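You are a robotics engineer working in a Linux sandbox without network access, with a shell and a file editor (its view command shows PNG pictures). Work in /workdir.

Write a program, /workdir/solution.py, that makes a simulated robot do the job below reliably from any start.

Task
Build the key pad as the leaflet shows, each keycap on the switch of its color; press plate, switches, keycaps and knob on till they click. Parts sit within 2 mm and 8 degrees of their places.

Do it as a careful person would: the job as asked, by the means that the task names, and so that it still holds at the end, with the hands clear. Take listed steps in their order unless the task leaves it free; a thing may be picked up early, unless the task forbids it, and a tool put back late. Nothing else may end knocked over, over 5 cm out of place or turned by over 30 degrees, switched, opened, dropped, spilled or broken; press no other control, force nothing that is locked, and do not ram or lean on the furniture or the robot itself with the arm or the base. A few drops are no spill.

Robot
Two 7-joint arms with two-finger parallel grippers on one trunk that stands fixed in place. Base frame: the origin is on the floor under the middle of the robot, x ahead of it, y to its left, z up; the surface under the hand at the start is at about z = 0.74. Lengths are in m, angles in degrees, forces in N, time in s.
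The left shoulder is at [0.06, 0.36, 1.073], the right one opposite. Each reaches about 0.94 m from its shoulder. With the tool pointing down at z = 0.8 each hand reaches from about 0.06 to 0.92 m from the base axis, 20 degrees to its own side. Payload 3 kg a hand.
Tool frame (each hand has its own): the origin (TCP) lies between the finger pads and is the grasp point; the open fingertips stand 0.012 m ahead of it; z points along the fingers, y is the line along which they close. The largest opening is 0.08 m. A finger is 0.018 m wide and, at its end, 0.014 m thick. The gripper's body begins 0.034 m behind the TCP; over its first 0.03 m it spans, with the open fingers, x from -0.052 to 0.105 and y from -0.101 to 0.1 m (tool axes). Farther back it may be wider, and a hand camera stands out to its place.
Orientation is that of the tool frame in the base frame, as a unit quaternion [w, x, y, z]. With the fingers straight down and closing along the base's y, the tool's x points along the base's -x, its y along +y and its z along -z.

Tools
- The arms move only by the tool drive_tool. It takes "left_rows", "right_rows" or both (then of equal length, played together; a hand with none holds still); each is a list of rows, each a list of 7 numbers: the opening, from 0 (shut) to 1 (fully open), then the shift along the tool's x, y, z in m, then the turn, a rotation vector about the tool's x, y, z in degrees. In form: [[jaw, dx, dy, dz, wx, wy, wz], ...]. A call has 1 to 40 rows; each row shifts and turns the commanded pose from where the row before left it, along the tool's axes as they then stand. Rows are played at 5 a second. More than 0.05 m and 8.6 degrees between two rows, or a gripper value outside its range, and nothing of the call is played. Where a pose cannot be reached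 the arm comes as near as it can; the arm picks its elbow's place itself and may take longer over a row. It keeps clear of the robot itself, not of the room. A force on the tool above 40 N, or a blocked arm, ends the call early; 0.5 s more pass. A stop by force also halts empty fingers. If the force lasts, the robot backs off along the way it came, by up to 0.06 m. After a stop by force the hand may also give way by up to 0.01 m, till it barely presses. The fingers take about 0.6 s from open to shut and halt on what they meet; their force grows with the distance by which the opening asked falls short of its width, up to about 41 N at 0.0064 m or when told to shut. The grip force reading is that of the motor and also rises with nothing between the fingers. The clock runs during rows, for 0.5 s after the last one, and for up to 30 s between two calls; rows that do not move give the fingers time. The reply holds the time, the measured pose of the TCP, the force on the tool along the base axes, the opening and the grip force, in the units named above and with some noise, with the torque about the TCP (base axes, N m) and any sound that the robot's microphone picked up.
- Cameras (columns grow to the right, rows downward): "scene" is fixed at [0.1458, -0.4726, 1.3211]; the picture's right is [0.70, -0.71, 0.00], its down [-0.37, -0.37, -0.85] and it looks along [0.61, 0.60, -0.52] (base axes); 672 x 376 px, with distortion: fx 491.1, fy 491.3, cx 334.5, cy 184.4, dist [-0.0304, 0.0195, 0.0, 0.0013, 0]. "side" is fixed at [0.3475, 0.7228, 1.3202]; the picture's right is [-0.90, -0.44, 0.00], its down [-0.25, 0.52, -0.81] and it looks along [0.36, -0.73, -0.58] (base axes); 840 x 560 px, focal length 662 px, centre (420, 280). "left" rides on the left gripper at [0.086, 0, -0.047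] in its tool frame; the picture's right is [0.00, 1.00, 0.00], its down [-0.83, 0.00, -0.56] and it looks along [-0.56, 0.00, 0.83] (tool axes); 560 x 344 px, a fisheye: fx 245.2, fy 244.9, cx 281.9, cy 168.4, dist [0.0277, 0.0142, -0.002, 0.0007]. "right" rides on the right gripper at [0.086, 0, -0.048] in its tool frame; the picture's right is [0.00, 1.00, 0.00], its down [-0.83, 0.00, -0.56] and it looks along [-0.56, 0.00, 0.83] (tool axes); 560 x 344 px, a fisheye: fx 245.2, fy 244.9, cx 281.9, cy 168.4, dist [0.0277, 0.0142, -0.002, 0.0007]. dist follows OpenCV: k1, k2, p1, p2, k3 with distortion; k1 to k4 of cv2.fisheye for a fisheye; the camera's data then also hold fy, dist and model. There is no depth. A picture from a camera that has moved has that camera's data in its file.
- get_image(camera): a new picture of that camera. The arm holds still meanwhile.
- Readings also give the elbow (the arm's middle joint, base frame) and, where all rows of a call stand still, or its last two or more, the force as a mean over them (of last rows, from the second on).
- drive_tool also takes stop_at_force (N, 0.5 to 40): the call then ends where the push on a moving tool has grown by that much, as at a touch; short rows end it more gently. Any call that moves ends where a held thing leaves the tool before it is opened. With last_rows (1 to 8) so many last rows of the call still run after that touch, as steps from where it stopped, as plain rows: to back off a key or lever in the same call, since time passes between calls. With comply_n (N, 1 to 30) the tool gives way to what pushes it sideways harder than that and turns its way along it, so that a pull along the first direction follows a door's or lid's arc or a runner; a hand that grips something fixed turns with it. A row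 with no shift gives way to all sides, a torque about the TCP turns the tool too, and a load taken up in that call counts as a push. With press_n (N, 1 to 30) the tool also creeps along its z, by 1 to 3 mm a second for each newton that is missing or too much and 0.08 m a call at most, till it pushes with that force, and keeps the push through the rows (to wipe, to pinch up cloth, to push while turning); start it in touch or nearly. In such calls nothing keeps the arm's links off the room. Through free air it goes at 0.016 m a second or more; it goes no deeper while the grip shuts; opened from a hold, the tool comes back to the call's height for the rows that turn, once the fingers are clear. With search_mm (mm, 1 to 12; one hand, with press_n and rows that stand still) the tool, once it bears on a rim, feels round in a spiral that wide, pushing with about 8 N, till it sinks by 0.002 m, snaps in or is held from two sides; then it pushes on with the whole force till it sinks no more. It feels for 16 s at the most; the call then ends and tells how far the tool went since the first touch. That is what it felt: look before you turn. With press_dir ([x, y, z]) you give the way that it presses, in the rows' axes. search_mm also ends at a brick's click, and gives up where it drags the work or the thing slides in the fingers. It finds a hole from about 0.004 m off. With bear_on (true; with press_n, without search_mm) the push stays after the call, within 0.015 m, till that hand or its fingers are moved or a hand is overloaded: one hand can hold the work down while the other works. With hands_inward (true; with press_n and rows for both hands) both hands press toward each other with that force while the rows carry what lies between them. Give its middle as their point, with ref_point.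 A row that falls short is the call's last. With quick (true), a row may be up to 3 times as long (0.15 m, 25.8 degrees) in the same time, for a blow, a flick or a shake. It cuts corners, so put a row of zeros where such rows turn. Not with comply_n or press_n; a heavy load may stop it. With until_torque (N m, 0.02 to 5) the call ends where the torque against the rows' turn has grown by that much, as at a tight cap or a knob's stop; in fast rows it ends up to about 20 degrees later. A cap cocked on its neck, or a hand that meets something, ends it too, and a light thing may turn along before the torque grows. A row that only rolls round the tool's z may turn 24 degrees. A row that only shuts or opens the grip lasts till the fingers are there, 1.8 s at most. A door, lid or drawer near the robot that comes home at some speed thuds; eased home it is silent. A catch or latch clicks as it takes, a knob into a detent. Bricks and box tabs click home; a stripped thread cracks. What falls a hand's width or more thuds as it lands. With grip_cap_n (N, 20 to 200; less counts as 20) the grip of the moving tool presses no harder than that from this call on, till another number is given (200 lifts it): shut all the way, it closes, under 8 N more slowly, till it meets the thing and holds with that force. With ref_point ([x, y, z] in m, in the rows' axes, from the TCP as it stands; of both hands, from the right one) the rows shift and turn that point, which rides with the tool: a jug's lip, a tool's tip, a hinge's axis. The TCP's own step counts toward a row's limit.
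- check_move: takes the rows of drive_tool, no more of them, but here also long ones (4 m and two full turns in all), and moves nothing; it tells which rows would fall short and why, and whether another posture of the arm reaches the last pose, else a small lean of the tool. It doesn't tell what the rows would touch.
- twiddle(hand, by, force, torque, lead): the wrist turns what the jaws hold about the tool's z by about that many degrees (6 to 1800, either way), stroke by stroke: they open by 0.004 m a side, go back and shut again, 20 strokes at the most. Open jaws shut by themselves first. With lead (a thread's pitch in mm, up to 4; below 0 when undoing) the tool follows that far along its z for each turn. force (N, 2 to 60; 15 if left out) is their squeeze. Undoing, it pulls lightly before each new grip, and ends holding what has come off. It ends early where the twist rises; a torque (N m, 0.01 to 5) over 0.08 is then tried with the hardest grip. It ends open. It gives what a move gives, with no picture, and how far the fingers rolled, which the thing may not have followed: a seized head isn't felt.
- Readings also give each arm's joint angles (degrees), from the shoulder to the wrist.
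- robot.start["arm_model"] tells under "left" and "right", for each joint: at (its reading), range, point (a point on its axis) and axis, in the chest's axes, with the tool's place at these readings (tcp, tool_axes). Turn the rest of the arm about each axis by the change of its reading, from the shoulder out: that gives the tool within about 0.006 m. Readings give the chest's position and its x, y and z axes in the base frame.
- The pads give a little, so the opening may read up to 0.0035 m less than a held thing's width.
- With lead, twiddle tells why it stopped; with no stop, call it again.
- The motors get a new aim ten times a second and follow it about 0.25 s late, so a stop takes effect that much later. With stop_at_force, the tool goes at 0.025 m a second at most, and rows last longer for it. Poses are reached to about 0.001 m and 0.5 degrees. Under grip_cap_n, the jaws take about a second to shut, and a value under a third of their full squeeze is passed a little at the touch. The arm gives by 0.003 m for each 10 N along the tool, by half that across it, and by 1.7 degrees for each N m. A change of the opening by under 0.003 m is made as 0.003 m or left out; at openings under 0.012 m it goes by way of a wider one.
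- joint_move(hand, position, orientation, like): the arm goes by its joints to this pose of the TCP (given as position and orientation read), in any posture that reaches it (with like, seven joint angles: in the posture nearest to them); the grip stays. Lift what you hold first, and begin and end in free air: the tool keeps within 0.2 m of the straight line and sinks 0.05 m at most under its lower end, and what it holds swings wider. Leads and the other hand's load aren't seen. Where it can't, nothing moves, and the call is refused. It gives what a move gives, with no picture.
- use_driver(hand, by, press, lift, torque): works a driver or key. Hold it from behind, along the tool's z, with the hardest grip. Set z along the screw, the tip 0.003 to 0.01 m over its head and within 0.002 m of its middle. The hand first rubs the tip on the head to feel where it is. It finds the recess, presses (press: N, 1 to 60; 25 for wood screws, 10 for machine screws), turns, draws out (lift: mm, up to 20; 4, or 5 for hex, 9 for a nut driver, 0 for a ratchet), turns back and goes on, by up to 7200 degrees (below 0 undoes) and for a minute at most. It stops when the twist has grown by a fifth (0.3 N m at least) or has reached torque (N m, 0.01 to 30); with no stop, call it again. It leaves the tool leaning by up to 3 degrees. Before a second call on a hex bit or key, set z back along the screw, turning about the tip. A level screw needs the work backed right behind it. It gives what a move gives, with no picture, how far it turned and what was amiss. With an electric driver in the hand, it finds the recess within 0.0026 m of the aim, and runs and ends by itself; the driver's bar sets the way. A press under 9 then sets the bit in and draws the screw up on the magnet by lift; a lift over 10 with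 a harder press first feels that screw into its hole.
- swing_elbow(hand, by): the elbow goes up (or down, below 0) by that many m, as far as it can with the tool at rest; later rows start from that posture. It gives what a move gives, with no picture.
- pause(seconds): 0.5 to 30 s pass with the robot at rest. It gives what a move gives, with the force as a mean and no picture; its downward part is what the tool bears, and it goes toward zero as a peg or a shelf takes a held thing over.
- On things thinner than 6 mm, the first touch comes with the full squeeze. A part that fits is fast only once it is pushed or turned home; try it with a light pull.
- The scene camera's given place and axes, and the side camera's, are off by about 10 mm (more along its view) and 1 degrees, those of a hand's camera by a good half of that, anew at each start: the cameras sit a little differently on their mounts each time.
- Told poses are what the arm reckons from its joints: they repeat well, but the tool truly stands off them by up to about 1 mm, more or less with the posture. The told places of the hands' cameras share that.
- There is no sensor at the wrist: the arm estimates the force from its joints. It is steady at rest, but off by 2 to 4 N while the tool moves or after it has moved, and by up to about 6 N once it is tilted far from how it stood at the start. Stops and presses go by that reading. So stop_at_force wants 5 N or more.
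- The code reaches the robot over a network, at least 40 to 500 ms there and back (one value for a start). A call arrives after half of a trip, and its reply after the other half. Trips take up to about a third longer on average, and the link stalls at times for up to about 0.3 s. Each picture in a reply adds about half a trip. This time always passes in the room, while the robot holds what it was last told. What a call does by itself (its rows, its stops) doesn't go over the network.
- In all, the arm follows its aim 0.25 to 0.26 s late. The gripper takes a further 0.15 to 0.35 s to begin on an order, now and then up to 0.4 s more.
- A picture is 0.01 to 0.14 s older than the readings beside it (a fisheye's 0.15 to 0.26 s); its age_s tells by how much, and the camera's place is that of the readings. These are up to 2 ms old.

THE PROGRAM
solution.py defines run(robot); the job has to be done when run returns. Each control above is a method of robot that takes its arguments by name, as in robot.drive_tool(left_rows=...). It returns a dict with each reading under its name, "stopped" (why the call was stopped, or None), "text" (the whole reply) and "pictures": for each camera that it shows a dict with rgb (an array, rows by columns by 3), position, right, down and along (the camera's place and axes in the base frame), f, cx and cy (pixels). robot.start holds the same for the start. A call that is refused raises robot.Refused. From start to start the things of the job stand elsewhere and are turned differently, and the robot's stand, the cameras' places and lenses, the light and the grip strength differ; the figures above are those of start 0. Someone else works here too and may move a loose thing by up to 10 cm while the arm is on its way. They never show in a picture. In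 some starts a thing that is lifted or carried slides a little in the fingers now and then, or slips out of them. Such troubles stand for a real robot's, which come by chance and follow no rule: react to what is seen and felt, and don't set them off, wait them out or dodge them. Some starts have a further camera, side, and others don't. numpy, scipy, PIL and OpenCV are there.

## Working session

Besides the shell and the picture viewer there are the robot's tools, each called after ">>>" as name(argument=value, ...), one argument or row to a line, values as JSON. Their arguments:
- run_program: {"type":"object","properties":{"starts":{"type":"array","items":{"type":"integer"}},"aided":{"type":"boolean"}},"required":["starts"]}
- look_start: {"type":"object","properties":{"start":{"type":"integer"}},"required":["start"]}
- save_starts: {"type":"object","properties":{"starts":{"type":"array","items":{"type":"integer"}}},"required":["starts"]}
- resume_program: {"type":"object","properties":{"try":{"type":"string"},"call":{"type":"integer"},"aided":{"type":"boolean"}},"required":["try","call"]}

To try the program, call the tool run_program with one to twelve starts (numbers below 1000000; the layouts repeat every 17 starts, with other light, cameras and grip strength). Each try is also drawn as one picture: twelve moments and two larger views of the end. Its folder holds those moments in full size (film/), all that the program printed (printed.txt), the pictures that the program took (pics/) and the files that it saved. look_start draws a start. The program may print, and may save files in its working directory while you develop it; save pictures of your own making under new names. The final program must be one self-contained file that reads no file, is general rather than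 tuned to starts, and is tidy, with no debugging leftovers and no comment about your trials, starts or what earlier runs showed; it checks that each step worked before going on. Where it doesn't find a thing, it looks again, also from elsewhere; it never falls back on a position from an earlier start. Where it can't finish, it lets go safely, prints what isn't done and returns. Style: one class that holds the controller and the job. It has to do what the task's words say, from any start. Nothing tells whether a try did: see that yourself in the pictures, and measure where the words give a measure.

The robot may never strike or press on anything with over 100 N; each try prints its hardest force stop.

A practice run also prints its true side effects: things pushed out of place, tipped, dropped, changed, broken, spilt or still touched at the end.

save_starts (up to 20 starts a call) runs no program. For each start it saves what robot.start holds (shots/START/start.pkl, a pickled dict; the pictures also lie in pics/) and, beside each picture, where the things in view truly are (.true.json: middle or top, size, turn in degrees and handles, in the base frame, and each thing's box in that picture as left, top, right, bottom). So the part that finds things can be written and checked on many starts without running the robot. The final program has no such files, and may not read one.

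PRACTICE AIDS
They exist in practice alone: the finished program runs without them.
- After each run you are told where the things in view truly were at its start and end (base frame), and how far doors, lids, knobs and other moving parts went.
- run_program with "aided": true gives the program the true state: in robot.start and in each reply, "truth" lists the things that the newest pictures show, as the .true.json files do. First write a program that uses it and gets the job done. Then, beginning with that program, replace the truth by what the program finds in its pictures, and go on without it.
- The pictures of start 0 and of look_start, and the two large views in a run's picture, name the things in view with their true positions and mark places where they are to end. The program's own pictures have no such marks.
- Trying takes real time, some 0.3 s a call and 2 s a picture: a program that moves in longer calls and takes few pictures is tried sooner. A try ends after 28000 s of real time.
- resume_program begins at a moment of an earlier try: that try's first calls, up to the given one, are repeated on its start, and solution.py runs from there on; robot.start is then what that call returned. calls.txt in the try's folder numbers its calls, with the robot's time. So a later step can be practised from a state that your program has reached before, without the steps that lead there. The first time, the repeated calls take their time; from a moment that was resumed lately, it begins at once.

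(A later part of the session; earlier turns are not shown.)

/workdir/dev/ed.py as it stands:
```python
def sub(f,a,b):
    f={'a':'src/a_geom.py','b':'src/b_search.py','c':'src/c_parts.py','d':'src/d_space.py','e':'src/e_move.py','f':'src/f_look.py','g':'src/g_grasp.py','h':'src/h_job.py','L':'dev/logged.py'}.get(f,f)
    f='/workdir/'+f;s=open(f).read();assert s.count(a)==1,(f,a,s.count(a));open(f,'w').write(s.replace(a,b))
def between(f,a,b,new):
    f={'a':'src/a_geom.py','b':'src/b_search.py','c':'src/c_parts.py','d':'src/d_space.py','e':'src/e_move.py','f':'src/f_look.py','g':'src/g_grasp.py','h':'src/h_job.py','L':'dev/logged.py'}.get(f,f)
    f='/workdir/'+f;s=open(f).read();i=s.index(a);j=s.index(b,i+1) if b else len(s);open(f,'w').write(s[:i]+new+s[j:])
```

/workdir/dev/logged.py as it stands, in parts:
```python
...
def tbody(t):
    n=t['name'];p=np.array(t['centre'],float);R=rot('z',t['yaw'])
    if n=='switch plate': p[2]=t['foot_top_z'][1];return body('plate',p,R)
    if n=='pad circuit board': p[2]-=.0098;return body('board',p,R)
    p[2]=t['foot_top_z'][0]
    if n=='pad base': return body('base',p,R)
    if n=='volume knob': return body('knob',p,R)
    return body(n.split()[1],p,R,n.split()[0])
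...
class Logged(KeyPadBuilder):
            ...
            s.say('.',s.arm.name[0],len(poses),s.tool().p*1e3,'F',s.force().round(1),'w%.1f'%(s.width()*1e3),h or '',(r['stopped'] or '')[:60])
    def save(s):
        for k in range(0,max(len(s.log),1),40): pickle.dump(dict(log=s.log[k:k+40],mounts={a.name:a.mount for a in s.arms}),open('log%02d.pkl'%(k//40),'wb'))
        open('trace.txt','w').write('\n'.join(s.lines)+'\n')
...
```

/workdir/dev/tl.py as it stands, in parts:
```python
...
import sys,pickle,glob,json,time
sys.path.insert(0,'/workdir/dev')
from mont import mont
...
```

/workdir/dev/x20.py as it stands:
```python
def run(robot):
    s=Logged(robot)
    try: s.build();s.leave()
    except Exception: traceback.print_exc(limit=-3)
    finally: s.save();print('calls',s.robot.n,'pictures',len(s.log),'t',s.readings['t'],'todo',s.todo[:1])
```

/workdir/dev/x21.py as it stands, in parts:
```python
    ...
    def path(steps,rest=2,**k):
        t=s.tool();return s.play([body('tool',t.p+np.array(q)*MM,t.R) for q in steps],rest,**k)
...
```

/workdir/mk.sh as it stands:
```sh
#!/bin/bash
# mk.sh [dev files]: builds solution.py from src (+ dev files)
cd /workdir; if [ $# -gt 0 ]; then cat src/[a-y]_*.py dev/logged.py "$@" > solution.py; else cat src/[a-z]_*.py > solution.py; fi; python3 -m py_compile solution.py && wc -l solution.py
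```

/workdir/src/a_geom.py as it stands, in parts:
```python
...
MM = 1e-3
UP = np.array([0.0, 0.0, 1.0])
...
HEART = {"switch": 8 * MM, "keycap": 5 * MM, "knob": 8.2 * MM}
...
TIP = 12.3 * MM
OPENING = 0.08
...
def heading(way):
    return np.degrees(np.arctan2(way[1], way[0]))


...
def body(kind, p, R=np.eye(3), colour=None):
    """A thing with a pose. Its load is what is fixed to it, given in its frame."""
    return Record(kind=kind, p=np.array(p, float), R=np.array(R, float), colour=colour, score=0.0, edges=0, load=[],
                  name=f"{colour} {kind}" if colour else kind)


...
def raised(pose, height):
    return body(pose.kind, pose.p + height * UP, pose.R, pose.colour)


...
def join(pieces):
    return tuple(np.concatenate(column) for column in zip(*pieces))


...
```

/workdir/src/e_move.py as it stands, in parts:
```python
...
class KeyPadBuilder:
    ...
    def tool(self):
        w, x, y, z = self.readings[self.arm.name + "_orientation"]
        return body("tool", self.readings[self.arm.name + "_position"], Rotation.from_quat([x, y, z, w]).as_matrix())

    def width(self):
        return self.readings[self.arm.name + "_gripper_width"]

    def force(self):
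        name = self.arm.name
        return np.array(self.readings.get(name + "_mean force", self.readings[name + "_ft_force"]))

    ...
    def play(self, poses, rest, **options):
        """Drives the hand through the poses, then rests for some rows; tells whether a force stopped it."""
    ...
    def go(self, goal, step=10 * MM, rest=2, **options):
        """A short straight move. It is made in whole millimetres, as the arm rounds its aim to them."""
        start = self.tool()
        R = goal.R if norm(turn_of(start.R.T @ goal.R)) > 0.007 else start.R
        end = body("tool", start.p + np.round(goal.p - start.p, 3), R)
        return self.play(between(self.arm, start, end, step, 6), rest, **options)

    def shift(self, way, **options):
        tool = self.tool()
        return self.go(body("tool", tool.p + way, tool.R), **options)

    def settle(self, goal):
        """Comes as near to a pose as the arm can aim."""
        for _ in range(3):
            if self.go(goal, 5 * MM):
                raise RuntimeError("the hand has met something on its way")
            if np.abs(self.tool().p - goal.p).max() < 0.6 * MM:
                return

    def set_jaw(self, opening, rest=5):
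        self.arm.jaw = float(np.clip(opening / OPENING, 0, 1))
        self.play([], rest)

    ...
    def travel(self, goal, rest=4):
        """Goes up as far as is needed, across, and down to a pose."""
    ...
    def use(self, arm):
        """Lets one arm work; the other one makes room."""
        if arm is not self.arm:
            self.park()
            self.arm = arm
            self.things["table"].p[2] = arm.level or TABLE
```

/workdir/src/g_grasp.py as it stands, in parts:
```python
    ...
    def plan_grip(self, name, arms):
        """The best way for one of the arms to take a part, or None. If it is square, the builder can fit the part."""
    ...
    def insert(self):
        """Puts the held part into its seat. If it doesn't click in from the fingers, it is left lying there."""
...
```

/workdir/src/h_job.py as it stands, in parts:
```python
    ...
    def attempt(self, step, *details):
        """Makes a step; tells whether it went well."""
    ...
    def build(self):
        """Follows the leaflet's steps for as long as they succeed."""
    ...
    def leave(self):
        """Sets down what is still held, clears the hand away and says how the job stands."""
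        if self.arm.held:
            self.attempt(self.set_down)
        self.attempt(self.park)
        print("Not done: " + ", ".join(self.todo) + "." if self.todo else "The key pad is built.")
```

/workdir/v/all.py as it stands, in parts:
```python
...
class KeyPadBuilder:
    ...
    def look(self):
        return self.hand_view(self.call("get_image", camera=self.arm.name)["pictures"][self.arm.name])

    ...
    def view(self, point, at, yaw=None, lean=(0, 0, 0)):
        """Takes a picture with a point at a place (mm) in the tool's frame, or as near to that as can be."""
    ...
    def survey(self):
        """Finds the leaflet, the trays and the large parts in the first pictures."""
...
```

>>> run_program(
  starts=[1,2,6,8,9,11],
  aided=true,
)

```text
start 1: the program ran to its end; ended at 373 s after 146 calls; force stops 0; side effects: pad switch red is still touched; picture: runs/033_start1/film.png
truly, at the start (base frame, m): pad base middle [0.735, -0.081, 0.754], turned -10.0 degrees; pad circuit board middle [0.626, -0.395, 0.765], turned 86.0 degrees; switch plate middle [0.745, -0.33, 0.757], turned 86.0 degrees; red switch middle [0.722, 0.029, 0.752], turned 130.0 degrees; yellow switch middle [0.8, 0.136, 0.752], turned 57.0 degrees; blue switch middle [0.748, 0.153, 0.752], turned -152.0 degrees; green switch middle [0.785, 0.037, 0.752], turned 90.0 degrees; orange switch middle [0.791, 0.172, 0.752], turned 42.0 degrees; purple switch middle [0.785, 0.081, 0.752], turned 90.0 degrees; red keycap middle [0.699, 0.084, 0.749], turned 31.0 degrees; yellow keycap middle [0.638, 0.125, 0.749], turned 90.0 degrees; blue keycap middle [0.638, 0.037, 0.749], turned 90.0 degrees; green keycap middle [0.638, 0.081, 0.749], turned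 90.0 degrees; orange keycap middle [0.631, 0.165, 0.749], turned 70.0 degrees; purple keycap middle [0.73, -0.005, 0.745], turned -93.0 degrees; volume knob middle [0.698, 0.153, 0.752], turned 107.0 degrees
truly, at the end (base frame, m): pad base middle [0.738, -0.081, 0.754], turned -10.0 degrees; pad circuit board middle [0.738, -0.081, 0.77], turned -10.0 degrees; switch plate middle [0.738, -0.081, 0.763], turned -10.0 degrees; red switch middle [0.448, 0.45, 1.086], turned -180.0 degrees; yellow switch middle [0.8, 0.136, 0.752], turned 57.0 degrees; blue switch middle [0.748, 0.153, 0.752], turned -152.0 degrees; green switch middle [0.785, 0.037, 0.752], turned 90.0 degrees; orange switch middle [0.791, 0.172, 0.752], turned 42.0 degrees; purple switch middle [0.785, 0.081, 0.752], turned 90.0 degrees; red keycap middle [0.699, 0.084, 0.749], turned 31.0 degrees; yellow keycap middle [0.638, 0.125, 0.749], turned 90.0 degrees; blue keycap middle [0.638, 0.037, 0.749], turned 90.0 degrees; green keycap middle [0.638, 0.081, 0.749], turned 90.0 degrees; orange keycap middle [0.631, 0.165, 0.749], turned 70.0 degrees; purple keycap middle [0.73, -0.005, 0.745], turned -93.0 degrees; volume knob middle [0.698, 0.153, 0.752], turned 107.0 degrees
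Trouble: the views of the left tray don't agree.
Trouble: there is no free place to set it down.
Trouble: there is no free place to set it down.
Trouble: there is no free place to set it down.
Trouble: there is no free place to set it down.
Trouble: there is no free place to set it down.
Trouble: there is no free place to set it down.
Trouble: there is no free place to set it down.
Trouble: there is no free place to set it down.
Trouble: there is no free place to set it down.
Trouble: there is no free place to set it down.
Trouble: there is no free place to set it down.
Trouble: there is no free place to set it down.
Trouble: there is no free place to set it down.
Trouble: there is no free place to set it down.
Trouble: there is no free place to set it down.
Trouble: there is no free place to set it down.
Trouble: there is no free place to set it down.
Trouble: there is no free place to set it down.
Trouble: there is no free place to set it down.
Trouble: there is no free place to set it down.
Trouble: there is no free place to set it down.
Trouble: there is no free place to set it down.
Trouble: there is no free place to set it down.
Trouble: there is no free place to set it down.
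Trouble: there is no free place to set it down.
Trouble: there is no free place to set it down.
Trouble: there is no free place to set it down.
Trouble: there is no free place to set it down.
Not done: red switch, yellow switch, blue switch, green switch, orange switch, purple switch, red keycap, yellow keycap, blue keycap, green keycap, orange keycap, purple keycap, knob.
calls 146 pictures 48 t 372.8 todo ['red switch']

start 2: the program ran to its end; ended at 1635 s after 695 calls; force stops 3, the hardest at 475 N; side effects: none; picture: runs/033_start2/film.png
truly, at the start (base frame, m): pad base middle [0.667, 0.123, 0.754], turned -30.0 degrees; pad circuit board middle [0.745, 0.308, 0.767], turned 49.0 degrees; switch plate middle [0.64, 0.329, 0.757], turned -91.0 degrees; red switch middle [0.8, 0.004, 0.748], turned -34.0 degrees; yellow switch middle [0.639, -0.155, 0.752], turned 155.0 degrees; blue switch middle [0.805, -0.185, 0.748], turned 155.0 degrees; green switch middle [0.595, -0.055, 0.752], turned 2.0 degrees; orange switch middle [0.606, -0.104, 0.752], turned 84.0 degrees; purple switch middle [0.72, -0.129, 0.752], turned 122.0 degrees; red keycap middle [0.602, -0.155, 0.749], turned -9.0 degrees; yellow keycap middle [0.776, -0.144, 0.749], turned 27.0 degrees; blue keycap middle [0.781, -0.038, 0.749], turned 0.0 degrees; green keycap middle [0.659, -0.033, 0.749], turned -125.0 degrees; orange keycap middle [0.808, -0.087, 0.745], turned -3.0 degrees; purple keycap middle [0.725, -0.048, 0.749], turned 89.0 degrees; volume knob middle [0.657, -0.108, 0.752], turned -114.0 degrees
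truly, at the end (base frame, m): pad base middle [0.664, 0.122, 0.754], turned -31.0 degrees; pad circuit board middle [0.664, 0.122, 0.77], turned -31.0 degrees; switch plate middle [0.664, 0.122, 0.763], turned -31.0 degrees; red switch middle [0.639, 0.155, 0.768], turned 59.0 degrees; blue switch middle [0.683, 0.128, 0.768], turned 149.0 degrees; green switch middle [0.623, 0.13, 0.768], turned 58.0 degrees; orange switch middle [0.645, 0.116, 0.768], turned 58.0 degrees; purple switch middle [0.667, 0.103, 0.768], turned -121.0 degrees; red keycap middle [0.639, 0.155, 0.776], turned 59.0 degrees; yellow keycap middle [0.661, 0.142, 0.778], turned 58.0 degrees; blue keycap middle [0.683, 0.128, 0.776], turned 149.0 degrees; green keycap middle [0.623, 0.13, 0.776], turned 60.0 degrees; orange keycap middle [0.672, 0.026, 0.745], turned 86.0 degrees; purple keycap middle [0.725, -0.048, 0.749], turned 89.0 degrees; volume knob middle [0.657, -0.108, 0.752], turned -114.0 degrees; plate tray middle [0.685, 0.328, 0.748], turned -91.0 degrees
Trouble: the board has slipped out of the fingers.
Trouble: the blue switch has slipped out of the fingers.
Trouble: the fingers have not taken hold of the yellow keycap.
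Trouble: the green keycap has slipped out of the fingers.
Trouble: the hand has not reached its aim.
Trouble: the hand has not reached its aim.
Trouble: the hand has not reached its aim.
Trouble: the hand has not reached its aim.
Trouble: the hand has not reached its aim.
Trouble: the hand has not reached its aim.
Trouble: the hand has not reached its aim.
Trouble: the hand has not reached its aim.
Trouble: the hand has not reached its aim.
Trouble: the hand has not reached its aim.
Trouble: the hand has not reached its aim.
Trouble: the hand has not reached its aim.
Trouble: the hand has not reached its aim.
Trouble: the hand has not reached its aim.
Trouble: the hand has not reached its aim.
Trouble: the hand has not reached its aim.
Trouble: the hand has not reached its aim.
Trouble: the hand has not reached its aim.
Trouble: the hand has not reached its aim.
Trouble: the hand has not reached its aim.
Trouble: the hand has not reached its aim.
Trouble: the hand has not reached its aim.
Trouble: the hand has not reached its aim.
Trouble: the hand has not reached its aim.
Trouble: the hand has not reached its aim.
Trouble: the hand has not reached its aim.
Trouble: the hand has not reached its aim.
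Trouble: the hand has not reached its aim.
Not done: orange keycap, purple keycap, knob.
calls 695 pictures 157 t 1634.6 todo ['orange keycap']

start 6: the program ran to its end; ended at 405 s after 159 calls; force stops 1, the hardest at 50 N; side effects: pad switch red is still touched; picture: runs/033_start6/film.png
truly, at the start (base frame, m): pad base middle [0.71, -0.095, 0.754], turned -74.0 degrees; pad circuit board middle [0.661, -0.295, 0.768], turned 135.0 degrees; switch plate middle [0.757, -0.317, 0.757], turned 97.0 degrees; red switch middle [0.665, 0.157, 0.752], turned 84.0 degrees; yellow switch middle [0.802, 0.131, 0.752], turned 150.0 degrees; blue switch middle [0.826, 0.012, 0.749], turned -63.0 degrees; green switch middle [0.688, 0.024, 0.752], turned 85.0 degrees; orange switch middle [0.74, 0.056, 0.752], turned -145.0 degrees; purple switch middle [0.8, 0.17, 0.752], turned -104.0 degrees; red keycap middle [0.629, 0.146, 0.749], turned -79.0 degrees; yellow keycap middle [0.629, 0.023, 0.749], turned -56.0 degrees; blue keycap middle [0.624, 0.077, 0.749], turned 148.0 degrees; green keycap middle [0.759, 0.167, 0.749], turned -66.0 degrees; orange keycap middle [0.686, 0.125, 0.749], turned 90.0 degrees; purple keycap middle [0.749, 0.115, 0.749], turned -89.0 degrees; volume knob middle [0.71, 0.163, 0.752], turned 90.0 degrees
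truly, at the end (base frame, m): pad base middle [0.71, -0.087, 0.754], turned -76.0 degrees; pad circuit board middle [0.71, -0.088, 0.77], turned -76.0 degrees; switch plate middle [0.71, -0.087, 0.763], turned -76.0 degrees; red switch middle [0.452, 0.451, 1.088], turned -180.0 degrees; yellow switch middle [0.802, 0.131, 0.752], turned 150.0 degrees; blue switch middle [0.826, 0.012, 0.749], turned -63.0 degrees; green switch middle [0.688, 0.024, 0.752], turned 85.0 degrees; orange switch middle [0.74, 0.056, 0.752], turned -145.0 degrees; purple switch middle [0.8, 0.17, 0.752], turned -104.0 degrees; red keycap middle [0.629, 0.146, 0.749], turned -79.0 degrees; yellow keycap middle [0.629, 0.023, 0.749], turned -56.0 degrees; blue keycap middle [0.624, 0.077, 0.749], turned 148.0 degrees; green keycap middle [0.759, 0.167, 0.749], turned -66.0 degrees; orange keycap middle [0.686, 0.125, 0.749], turned 90.0 degrees; purple keycap middle [0.749, 0.115, 0.749], turned -89.0 degrees; volume knob middle [0.71, 0.163, 0.752], turned 90.0 degrees
Trouble: the plate has slipped out of the fingers.
Trouble: the fingers have not taken hold of the plate.
Trouble: there is no free place to set it down.
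Trouble: there is no free place to set it down.
Trouble: there is no free place to set it down.
Trouble: there is no free place to set it down.
Trouble: there is no free place to set it down.
Trouble: there is no free place to set it down.
Trouble: there is no free place to set it down.
Trouble: there is no free place to set it down.
Trouble: there is no free place to set it down.
Trouble: there is no free place to set it down.
Trouble: there is no free place to set it down.
Trouble: there is no free place to set it down.
Trouble: there is no free place to set it down.
Trouble: there is no free place to set it down.
Trouble: there is no free place to set it down.
Trouble: there is no free place to set it down.
Trouble: there is no free place to set it down.
Trouble: there is no free place to set it down.
Trouble: there is no free place to set it down.
Trouble: there is no free place to set it down.
Trouble: there is no free place to set it down.
Trouble: there is no free place to set it down.
Trouble: there is no free place to set it down.
Trouble: there is no free place to set it down.
Trouble: there is no free place to set it down.
Trouble: there is no free place to set it down.
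Trouble: there is no free place to set it down.
Trouble: there is no free place to set it down.
Trouble: there is no free place to set it down.
Not done: red switch, yellow switch, blue switch, green switch, orange switch, purple switch, red keycap, yellow keycap, blue keycap, green keycap, orange keycap, purple keycap, knob.
calls 159 pictures 50 t 404.5 todo ['red switch']

start 8: the program ran to its end; ended at 1130 s after 605 calls; force stops 0; side effects: none; picture: runs/033_start8/film.png
truly, at the start (base frame, m): pad base middle [0.67, -0.168, 0.754], turned -34.0 degrees; pad circuit board middle [0.604, -0.359, 0.768], turned 94.0 degrees; switch plate middle [0.699, -0.352, 0.757], turned 94.0 degrees; red switch middle [0.726, 0.031, 0.752], turned -69.0 degrees; yellow switch middle [0.574, 0.025, 0.752], turned 60.0 degrees; blue switch middle [0.606, 0.12, 0.752], turned -3.0 degrees; green switch middle [0.735, -0.013, 0.752], turned 90.0 degrees; orange switch middle [0.704, 0.066, 0.752], turned -27.0 degrees; purple switch middle [0.706, 0.113, 0.752], turned 121.0 degrees; red keycap middle [0.743, 0.118, 0.749], turned 129.0 degrees; yellow keycap middle [0.675, -0.027, 0.749], turned -36.0 degrees; blue keycap middle [0.588, -0.013, 0.749], turned 90.0 degrees; green keycap middle [0.772, -0.055, 0.745], turned 94.0 degrees; orange keycap middle [0.683, 0.013, 0.749], turned 51.0 degrees; purple keycap middle [0.636, -0.013, 0.749], turned 90.0 degrees; volume knob middle [0.72, -0.071, 0.748], turned -58.0 degrees
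truly, at the end (base frame, m): pad base middle [0.671, -0.168, 0.754], turned -33.0 degrees; pad circuit board middle [0.671, -0.168, 0.77], turned -33.0 degrees; switch plate middle [0.671, -0.168, 0.763], turned -33.0 degrees; red switch middle [0.646, -0.134, 0.768], turned -33.0 degrees; yellow switch middle [0.574, 0.025, 0.752], turned 60.0 degrees; blue switch middle [0.606, 0.12, 0.752], turned -3.0 degrees; green switch middle [0.735, -0.013, 0.752], turned 90.0 degrees; orange switch middle [0.704, 0.066, 0.752], turned -27.0 degrees; purple switch middle [0.706, 0.113, 0.752], turned 121.0 degrees; red keycap middle [0.743, 0.118, 0.749], turned 129.0 degrees; yellow keycap middle [0.675, -0.027, 0.749], turned -36.0 degrees; blue keycap middle [0.588, -0.013, 0.749], turned 90.0 degrees; green keycap middle [0.772, -0.055, 0.745], turned 94.0 degrees; orange keycap middle [0.683, 0.013, 0.749], turned 51.0 degrees; purple keycap middle [0.636, -0.013, 0.749], turned 90.0 degrees; volume knob middle [0.72, -0.071, 0.748], turned -58.0 degrees
Trouble: the views of the left tray don't agree.
Trouble: the views of the left tray don't agree.
Trouble: the views of the left tray don't agree.
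Trouble: the views of the left tray don't agree.
Trouble: the views of the left tray don't agree.
Trouble: the views of the left tray don't agree.
Trouble: the views of the left tray don't agree.
Trouble: the views of the left tray don't agree.
Trouble: the views of the left tray don't agree.
Trouble: the views of the left tray don't agree.
Trouble: the views of the left tray don't agree.
Trouble: the views of the left tray don't agree.
Trouble: the views of the left tray don't agree.
Trouble: the views of the left tray don't agree.
Trouble: the views of the left tray don't agree.
Trouble: the views of the left tray don't agree.
Trouble: the views of the left tray don't agree.
Trouble: the views of the left tray don't agree.
Trouble: the views of the left tray don't agree.
Trouble: the views of the left tray don't agree.
Trouble: the views of the left tray don't agree.
Trouble: the views of the left tray don't agree.
Trouble: the views of the left tray don't agree.
Trouble: the views of the left tray don't agree.
Trouble: the views of the left tray don't agree.
Trouble: the views of the left tray don't agree.
Trouble: the views of the left tray don't agree.
Trouble: the views of the left tray don't agree.
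Trouble: the views of the left tray don't agree.
Trouble: the views of the left tray don't agree.
Not done: yellow switch, blue switch, green switch, orange switch, purple switch, red keycap, yellow keycap, blue keycap, green keycap, orange keycap, purple keycap, knob.
calls 605 pictures 273 t 1129.8 todo ['yellow switch']

start 9: the program ran to its end; ended at 1185 s after 605 calls; force stops 0; side effects: none; picture: runs/033_start9/film.png
truly, at the start (base frame, m): pad base middle [0.714, -0.223, 0.754], turned -90.0 degrees; pad circuit board middle [0.667, -0.479, 0.767], turned 55.0 degrees; switch plate middle [0.758, -0.416, 0.757], turned 89.0 degrees; red switch middle [0.737, -0.019, 0.752], turned 90.0 degrees; yellow switch middle [0.642, 0.055, 0.752], turned -91.0 degrees; blue switch middle [0.78, -0.017, 0.752], turned 8.0 degrees; green switch middle [0.73, 0.014, 0.752], turned 70.0 degrees; orange switch middle [0.826, 0.077, 0.749], turned 54.0 degrees; purple switch middle [0.746, 0.07, 0.752], turned 141.0 degrees; red keycap middle [0.686, -0.019, 0.749], turned 90.0 degrees; yellow keycap middle [0.768, 0.021, 0.749], turned 92.0 degrees; blue keycap middle [0.638, -0.063, 0.749], turned 90.0 degrees; green keycap middle [0.791, -0.078, 0.749], turned 23.0 degrees; orange keycap middle [0.686, 0.025, 0.749], turned 90.0 degrees; purple keycap middle [0.725, -0.08, 0.749], turned 62.0 degrees; volume knob middle [0.71, 0.063, 0.752], turned 90.0 degrees
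truly, at the end (base frame, m): pad base middle [0.714, -0.222, 0.754], turned -90.0 degrees; pad circuit board middle [0.713, -0.222, 0.77], turned -90.0 degrees; switch plate middle [0.714, -0.222, 0.763], turned -90.0 degrees; red switch middle [0.729, -0.183, 0.768], turned 90.0 degrees; yellow switch middle [0.642, 0.055, 0.752], turned -91.0 degrees; blue switch middle [0.78, -0.017, 0.752], turned 8.0 degrees; green switch middle [0.73, 0.014, 0.752], turned 70.0 degrees; orange switch middle [0.826, 0.077, 0.749], turned 54.0 degrees; purple switch middle [0.746, 0.07, 0.752], turned 141.0 degrees; red keycap middle [0.686, -0.019, 0.749], turned 90.0 degrees; yellow keycap middle [0.768, 0.021, 0.749], turned 92.0 degrees; blue keycap middle [0.638, -0.063, 0.749], turned 90.0 degrees; green keycap middle [0.791, -0.078, 0.749], turned 23.0 degrees; orange keycap middle [0.686, 0.025, 0.749], turned 90.0 degrees; purple keycap middle [0.725, -0.08, 0.749], turned 62.0 degrees; volume knob middle [0.71, 0.063, 0.752], turned 90.0 degrees
Trouble: the views of the left tray don't agree.
Trouble: the views of the left tray don't agree.
Trouble: the views of the left tray don't agree.
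Trouble: the views of the left tray don't agree.
Trouble: the views of the left tray don't agree.
Trouble: the views of the left tray don't agree.
Trouble: the views of the left tray don't agree.
Trouble: the views of the left tray don't agree.
Trouble: the views of the left tray don't agree.
Trouble: the views of the left tray don't agree.
Trouble: the views of the left tray don't agree.
Trouble: the views of the left tray don't agree.
Trouble: the views of the left tray don't agree.
Trouble: the views of the left tray don't agree.
Trouble: the views of the left tray don't agree.
Trouble: the views of the left tray don't agree.
Trouble: the views of the left tray don't agree.
Trouble: the views of the left tray don't agree.
Trouble: the views of the left tray don't agree.
Trouble: the views of the left tray don't agree.
Trouble: the views of the left tray don't agree.
Trouble: the views of the left tray don't agree.
Trouble: the views of the left tray don't agree.
Trouble: the views of the left tray don't agree.
Trouble: the views of the left tray don't agree.
Trouble: the views of the left tray don't agree.
Trouble: the views of the left tray don't agree.
Trouble: the views of the left tray don't agree.
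Trouble: the views of the left tray don't agree.
Trouble: the views of the left tray don't agree.
Not done: yellow switch, blue switch, green switch, orange switch, purple switch, red keycap, yellow keycap, blue keycap, green keycap, orange keycap, purple keycap, knob.
calls 605 pictures 273 t 1184.7 todo ['yellow switch']

start 11: the program ran to its end; ended at 300 s after 123 calls; force stops 0; side effects: pad switch red is still touched; picture: runs/033_start11/film.png
truly, at the start (base frame, m): pad base middle [0.704, -0.112, 0.754], turned -64.0 degrees; pad circuit board middle [0.664, -0.3, 0.768], turned 90.0 degrees; switch plate middle [0.759, -0.299, 0.757], turned 90.0 degrees; red switch middle [0.738, 0.051, 0.752], turned 136.0 degrees; yellow switch middle [0.739, 0.163, 0.752], turned 70.0 degrees; blue switch middle [0.726, 0.086, 0.752], turned 1.0 degrees; green switch middle [0.826, 0.023, 0.749], turned -120.0 degrees; orange switch middle [0.792, 0.172, 0.752], turned -22.0 degrees; purple switch middle [0.786, 0.04, 0.752], turned -2.0 degrees; red keycap middle [0.638, 0.023, 0.749], turned -96.0 degrees; yellow keycap middle [0.638, 0.125, 0.749], turned 90.0 degrees; blue keycap middle [0.593, 0.164, 0.745], turned 4.0 degrees; green keycap middle [0.728, 0.019, 0.749], turned -4.0 degrees; orange keycap middle [0.701, 0.122, 0.749], turned -41.0 degrees; purple keycap middle [0.686, 0.037, 0.749], turned 90.0 degrees; volume knob middle [0.777, 0.076, 0.752], turned -90.0 degrees
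truly, at the end (base frame, m): pad base middle [0.704, -0.112, 0.754], turned -64.0 degrees; pad circuit board middle [0.703, -0.112, 0.77], turned 116.0 degrees; switch plate middle [0.704, -0.112, 0.763], turned 116.0 degrees; red switch middle [0.45, 0.45, 1.088], turned -91.0 degrees; yellow switch middle [0.739, 0.163, 0.752], turned 70.0 degrees; blue switch middle [0.726, 0.086, 0.752], turned 1.0 degrees; green switch middle [0.826, 0.023, 0.749], turned -121.0 degrees; orange switch middle [0.792, 0.172, 0.752], turned -22.0 degrees; purple switch middle [0.786, 0.04, 0.752], turned -2.0 degrees; red keycap middle [0.638, 0.023, 0.749], turned -96.0 degrees; yellow keycap middle [0.638, 0.125, 0.749], turned 90.0 degrees; blue keycap middle [0.593, 0.164, 0.745], turned 4.0 degrees; green keycap middle [0.728, 0.019, 0.749], turned -4.0 degrees; orange keycap middle [0.701, 0.122, 0.749], turned -41.0 degrees; purple keycap middle [0.686, 0.037, 0.749], turned 90.0 degrees; volume knob middle [0.777, 0.076, 0.752], turned -90.0 degrees
Trouble: there is no free place to set it down.
Trouble: there is no free place to set it down.
Trouble: there is no free place to set it down.
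Trouble: there is no free place to set it down.
Trouble: there is no free place to set it down.
Trouble: there is no free place to set it down.
Trouble: there is no free place to set it down.
Trouble: there is no free place to set it down.
Trouble: there is no free place to set it down.
Trouble: there is no free place to set it down.
Trouble: there is no free place to set it down.
Trouble: there is no free place to set it down.
Trouble: there is no free place to set it down.
Trouble: there is no free place to set it down.
Trouble: there is no free place to set it down.
Trouble: there is no free place to set it down.
Trouble: there is no free place to set it down.
Trouble: there is no free place to set it down.
Trouble: there is no free place to set it down.
Trouble: there is no free place to set it down.
Trouble: there is no free place to set it down.
Trouble: there is no free place to set it down.
Trouble: there is no free place to set it down.
Trouble: there is no free place to set it down.
Trouble: there is no free place to set it down.
Trouble: there is no free place to set it down.
Trouble: there is no free place to set it down.
Trouble: there is no free place to set it down.
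Trouble: there is no free place to set it down.
Not done: red switch, yellow switch, blue switch, green switch, orange switch, purple switch, red keycap, yellow keycap, blue keycap, green keycap, orange keycap, purple keycap, knob.
calls 123 pictures 40 t 299.7 todo ['red switch']
```

```bash
cd /workdir; cat > /tmp/e.py <<'E'
import sys;sys.path.insert(0,'/workdir/dev')
from ed import *
sub('L',"    def save(s):",'''    def attempt(s,step,*a):
        import io,contextlib
        with contextlib.redirect_stdout(io.StringIO()) as o: r=super().attempt(step,*a)
        o=o.getvalue()
        if step!=s.recover:
            s.same=s.same+1 if o and o==s.last else 0;s.last=o
        if o and not s.same: print(s.robot.n,o.replace('Trouble: the ','').strip())
        if s.same>5: raise KeyError('repeats')
        return r
    same=0;last=''
    def save(s):''')
open('/workdir/dev/x20.py','w').write('''def run(robot):
    s=Logged(robot)
    try: s.build();s.leave()
    except KeyError as e: print('ABORT',e) if 'repeats' in str(e) else traceback.print_exc(limit=-3)
    except Exception: traceback.print_exc(limit=-3)
    finally: s.save();print('calls',s.robot.n,'pictures',len(s.log),'t',s.readings['t'],'todo',s.todo[:1])
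''')
E
python3 /tmp/e.py; grep -n "passed\|blocked" runs/033_start2/trace.txt | cut -c1-170; grep -n "passed\|blocked" runs/033_start6/trace.txt | cut -c1-170; grep -n "force on the tool passed" runs/033_start2/calls.txt | head; grep -n " ! " runs/033_start2/trace.txt | head -14 | cut -c1-130
```

```text
285: 171   50   428     . l 0 [ 638.1 -156.1  762.2] F [-1.3  0.1  1.9] w12.5  stopped in row 1 (left hand): the force on the tool passed i
329: 199   54   489     . r 0 [ 805.6 -184.8  758.1] F [-1.   0.7  2.4] w12.5  stopped in row 1 (right hand): the force on the tool passed 
704: 425   94  1030     . l 0 [660.9  31.6 781.5] F [-14.7   3.1  43.4] w0.0  stopped in row 1 (left hand): the force on the tool passed i
110:  68   24   134     . r 0 [ 686.5 -227.4  759.3] F [-2.8 -0.2  8.1] w19.5  stopped in row 1 (right hand): the force on the tool passed 
48:  34   14    72   ! line_up RuntimeError('the board has slipped out of the fingers')
49:  34   14    72 ! insert RuntimeError('the board has slipped out of the fingers')
361: 217   57   544   ! line_up RuntimeError('the blue switch has slipped out of the fingers')
362: 217   57   544 ! insert RuntimeError('the blue switch has slipped out of the fingers')
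706: 426   94  1033   ! pick RuntimeError('the fingers have not taken hold of the yellow keycap')
707: 426   94  1033 ! take RuntimeError('the fingers have not taken hold of the yellow keycap')
841: 503  108  1216   ! line_up RuntimeError('the green keycap has slipped out of the fingers')
842: 503  108  1216 ! insert RuntimeError('the green keycap has slipped out of the fingers')
1027: 613  130  1518   ! inspect RuntimeError('the hand has not reached its aim')
1028: 613  130  1518 ! take RuntimeError('the hand has not reached its aim')
1035: 616  131  1522   ! inspect RuntimeError('the hand has not reached its aim')
1036: 616  131  1522 ! take RuntimeError('the hand has not reached its aim')
1043: 619  132  1526   ! inspect RuntimeError('the hand has not reached its aim')
1044: 619  132  1526 ! take RuntimeError('the hand has not reached its aim')
```

```bash
cd /workdir; f=runs/033_start2/trace.txt; (sed -n '270,287p;320,331p;688,705p' $f; echo; sed -n '100,112p' runs/033_start6/trace.txt) | grep -v 'plan_grip' | sed -E 's/ +/ /g' | cut -c1-165; grep -n "^ *\(171\|199\|425\)\b" runs/033_start2/calls.txt | cut -c1-400
```

```text
 163 47 408 . l 13 [ 578.7 -180.6 801.4] F [-0.6 1. -0.8] w35.5 
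 165 48 411 . l 4 [ 631.3 -179.4 801.7] F [-1.3 -0.6 -0.6] w35.5 
 166 49 411 < track right tray True <tray [689.1 -96.02 739.5 ] y180.0 t0.1 s0.97> (0.0s)
 166 49 411 < scan 
 <red keycap [ 601.25 -156.09 743.4 ] y-9.0 t0.0 s0.78> true [0.75 1.09 0.6 ] t0
 <orange switch [ 605.35 -104.87 744.02] y-5.4 t0.0 s0.84> true [ 0.65 0.87 -0.02] t0
 <yellow switch [ 638.24 -155.68 744.17] y64.9 t0.0 s0.68> true [ 0.76 0.68 -0.17] t0
 <knob [ 656.42 -108.86 742.92] y-7.2 t0.0 s0.66> true [0.58 0.86 1.08] t0 (5.5s)
 166 49 411 < inspect (5.6s)
 166 49 411 > pick [yellow switch, <grip left sq1 c2.7 o23.6 [ 638.24 -155.68 762.87] y-25 l0>, [<>, <>]]
 167 49 422 . l 16 [ 638.6 -155.9 793.4] F [-1.6 -2.7 0.3] w23.7 
 169 50 424 . l 4 [ 638.6 -155.9 775.2] F [-0.8 -0.3 0.8] w23.7 
 170 50 427 . l 7 [ 638. -155.5 761.4] F [-1. -0. 0.3] w23.7 
 171 50 428 . l 0 [ 638.1 -156.1 762.2] F [-1.3 0.1 1.9] w12.5 stopped in row 1 (left hand): the force on the tool passed i
 172 50 431 . l 5 [ 638. -155.8 785.9] F [-0.5 0.6 -2.1] w12.5 
 172 50 431 < pick None <yellow switch [ 0.02 -0. 18.23] y90.0 t179.9 s0.00> (0.1s)
 <yellow keycap [ 776.16 -143.3 742.62] y26.9 t0.0 s0.94> true [-0.16 -0.7 1.38] t0
 <blue switch [ 804.97 -184.78 739.09] y65.0 t0.0 s0.70> true [ 0.03 -0.22 0.91] t0 (4.6s)
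 194 53 475 < inspect (4.7s)
 194 53 475 > pick [blue switch, <grip right sq0 c21.7 o23.6 [ 804.97 -184.78 757.79] y155 l0>, [<>, <>]]
 195 53 482 . r 3 [ 804.8 -184.7 789.8] F [ 0.5 0.3 -0.3] w23.4 
 197 54 485 . r 5 [ 805.2 -184.4 770. ] F [-0.4 -0. -0.1] w23.4 
 198 54 488 . r 7 [ 805.6 -184.9 757.8] F [-0.2 0.7 0.7] w23.4 
 199 54 489 . r 0 [ 805.6 -184.8 758.1] F [-1. 0.7 2.4] w12.5 stopped in row 1 (right hand): the force on the tool passed 
 200 54 491 . r 5 [ 805.9 -184.8 781.9] F [-0.6 -0.3 -1.2] w12.5 
 200 54 491 < pick None <blue switch [-0.59 -0. 19.01] y-90.0 t180.0 s0.00> (0.1s)
 416 91 1006 . r 19 [ 448.5 -448.8 1102.6] F [ 0. -0.2 0. ] w27.8 
 416 91 1006 > inspect [yellow keycap, -81.05]
 417 91 1011 . l 18 [625. -18.4 794.3] F [ 0.6 -0. 1.1] w35.8 
 419 92 1014 . l 4 [703.5 18.9 794.1] F [-0.3 -0.7 0.8] w35.8 
 420 93 1014 < track right tray True <tray [689.26 -96.36 740. ] y180.0 t0.1 s0.92> (0.0s)
 420 93 1014 < scan 
 <yellow keycap [654.68 34.98 740.35] y9.3 t0.0 s0.88> true [ 0.32 1.02 -0.35] t0 (7.0s)
 420 93 1014 < inspect (7.0s)
 420 93 1014 < is_seated yellow keycap False (0.0s)
 420 93 1014 > pick [yellow keycap, <grip left sq1 c0.1 o26.0 [654.68 34.98 755.85] y-81 l0>, [<>, <>]]
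 421 93 1024 . l 3 [655. 34.7 788.3] F [ 0.5 -0.8 -0.1] w25.9 
 423 94 1026 . l 5 [655. 34.5 768.1] F [-0.3 -1. 1.1] w25.9 
 424 94 1029 . l 7 [655. 35.4 756.1] F [-1.6 -1.8 0.9] w25.9 
 425 94 1030 . l 0 [660.9 31.6 781.5] F [-14.7 3.1 43.4] w0.0 stopped in row 1 (left hand): the force on the tool passed i
 426 94 1033 . l 0 [660.8 33.1 780.7] F [-0.1 -1. -0.2] w25.9 

 62 23 119 < track plate True <plate [ 685.75 -227.24 751.12] y7.1 t18.5 s1.00> (0.0s)
 62 23 119 < locate <plate [ 685.75 -227.24 751.12] y7.1 t18.5 s1.00> (0.4s)
 62 23 119 < is_seated plate False (0.0s)
 62 23 119 > pick [plate, <grip right sq0 c32.3 o59.7 [ 685.71 -226.95 756.43] y-173 l7>, [<>, <>]]
 63 23 127 . r 25 [ 685.8 -226.8 789. ] F [0.1 0.9 0.4] w59.7 
 65 24 129 . r 5 [ 685.9 -226.7 768.7] F [ 0.6 -0. 1.6] w59.7 
 66 24 132 . r 9 [ 686. -227.2 757.4] F [-0.7 -0.3 1.9] w59.7 stopped in row 8 (right hand): the force on the tool changed
 67 24 133 . r 4 [ 685.6 -227.1 757.2] F [-1.2 0.3 2.3] w59.8 stopped in row 4 (right hand): the force on the tool changed
 68 24 134 . r 0 [ 686.5 -227.4 759.3] F [-2.8 -0.2 8.1] w19.5 stopped in row 1 (right hand): the force on the tool passed 
 69 24 137 . r 0 [ 687.2 -232.1 759.7] F [-0.8 -2. 2. ] w59.8 
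 69 24 137 ! pick RuntimeError('the fingers have not taken hold of the plate')
171:171 428.3 s drive_tool
199:199 488.8 s drive_tool
425:425 1030.5 s drive_tool
```

```bash
cd /workdir
cat > dev/x23.py <<'E'
import re
def run(robot):
    s=Logged(robot);s.survey();out=[]
    try:
        s.use(s.helper);arm=s.arm;tr=s.things[arm.name+' tray']
        arm.jaw=.4;s.view(tr.p,(20,0,130),heading(tr.p-arm.shoulder));s.view(tr.p,(20,0,130),heading(tr.p-arm.shoulder)+90*-arm.side)
        for n,t in s.truth.items():
            b=tbody(t)
            if b.kind in HEART: b.score=1;s.things[n]=b
        s.builder=arm;s.seat_pose=lambda h:True
        for kind,zs in (('switch',(3,4,5,6,7,8,9)),('keycap',(2,3,4,5,6))):
            names=[n for n in s.things if n.endswith(kind)]
            G=sorted([(g.cost,n) for n in names for g in [s.plan_grip(n,[arm])] if g and g.square])
            for mode,(_,n) in zip(('lim','cap','full'),G):
                line=[]
                for z in zs:
                    g=s.plan_grip(n,[arm]);b=s.things[n]
                    if not g or not g.square: break
                    pose=body('tool',[*g.pose.p[:2],b.p[2]+TIP+z*MM],g.pose.R);arm.jaw=g.span/OPENING
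                    if not line or moved: s.travel(raised(pose,25*MM))
                    s.go(pose,5*MM,rest=4);s.settle(pose);z0=s.tool().p[2]
                    arm.jaw=0 if mode!='lim' else (11.5 if kind=='switch' else 15)/80
                    s.play([],7,grip_cap_n=20 if mode=='cap' else 200)
                    st=s.readings['stopped'] or '';w=s.width();F=s.force();gf=s.readings[arm.name+'_gripper_force']
                    line.append('z%.1f w%.1f g%.0f Fz%.0f dz%.1f%s'%((z0-TIP-b.p[2])/MM,w/MM,gf,F[2],(s.tool().p[2]-z0)/MM,' !'+str(re.findall(r'(\d+) N',st)) if st else ''))
                    s.set_jaw(g.span);moved=bool(st)
                    if moved:
                        s.shift(35*MM*UP);s.look();nb=tbody(s.truth[n]);nb.score=1;s.things[n]=nb
                        if s.truth[n]['tilt']>5: break
                print(kind,mode,' | '.join(line));s.shift(35*MM*UP)
    except Exception: traceback.print_exc(limit=-3)
    finally: s.save()
E
./mk.sh dev/x23.py
```

```text
1714 solution.py
```

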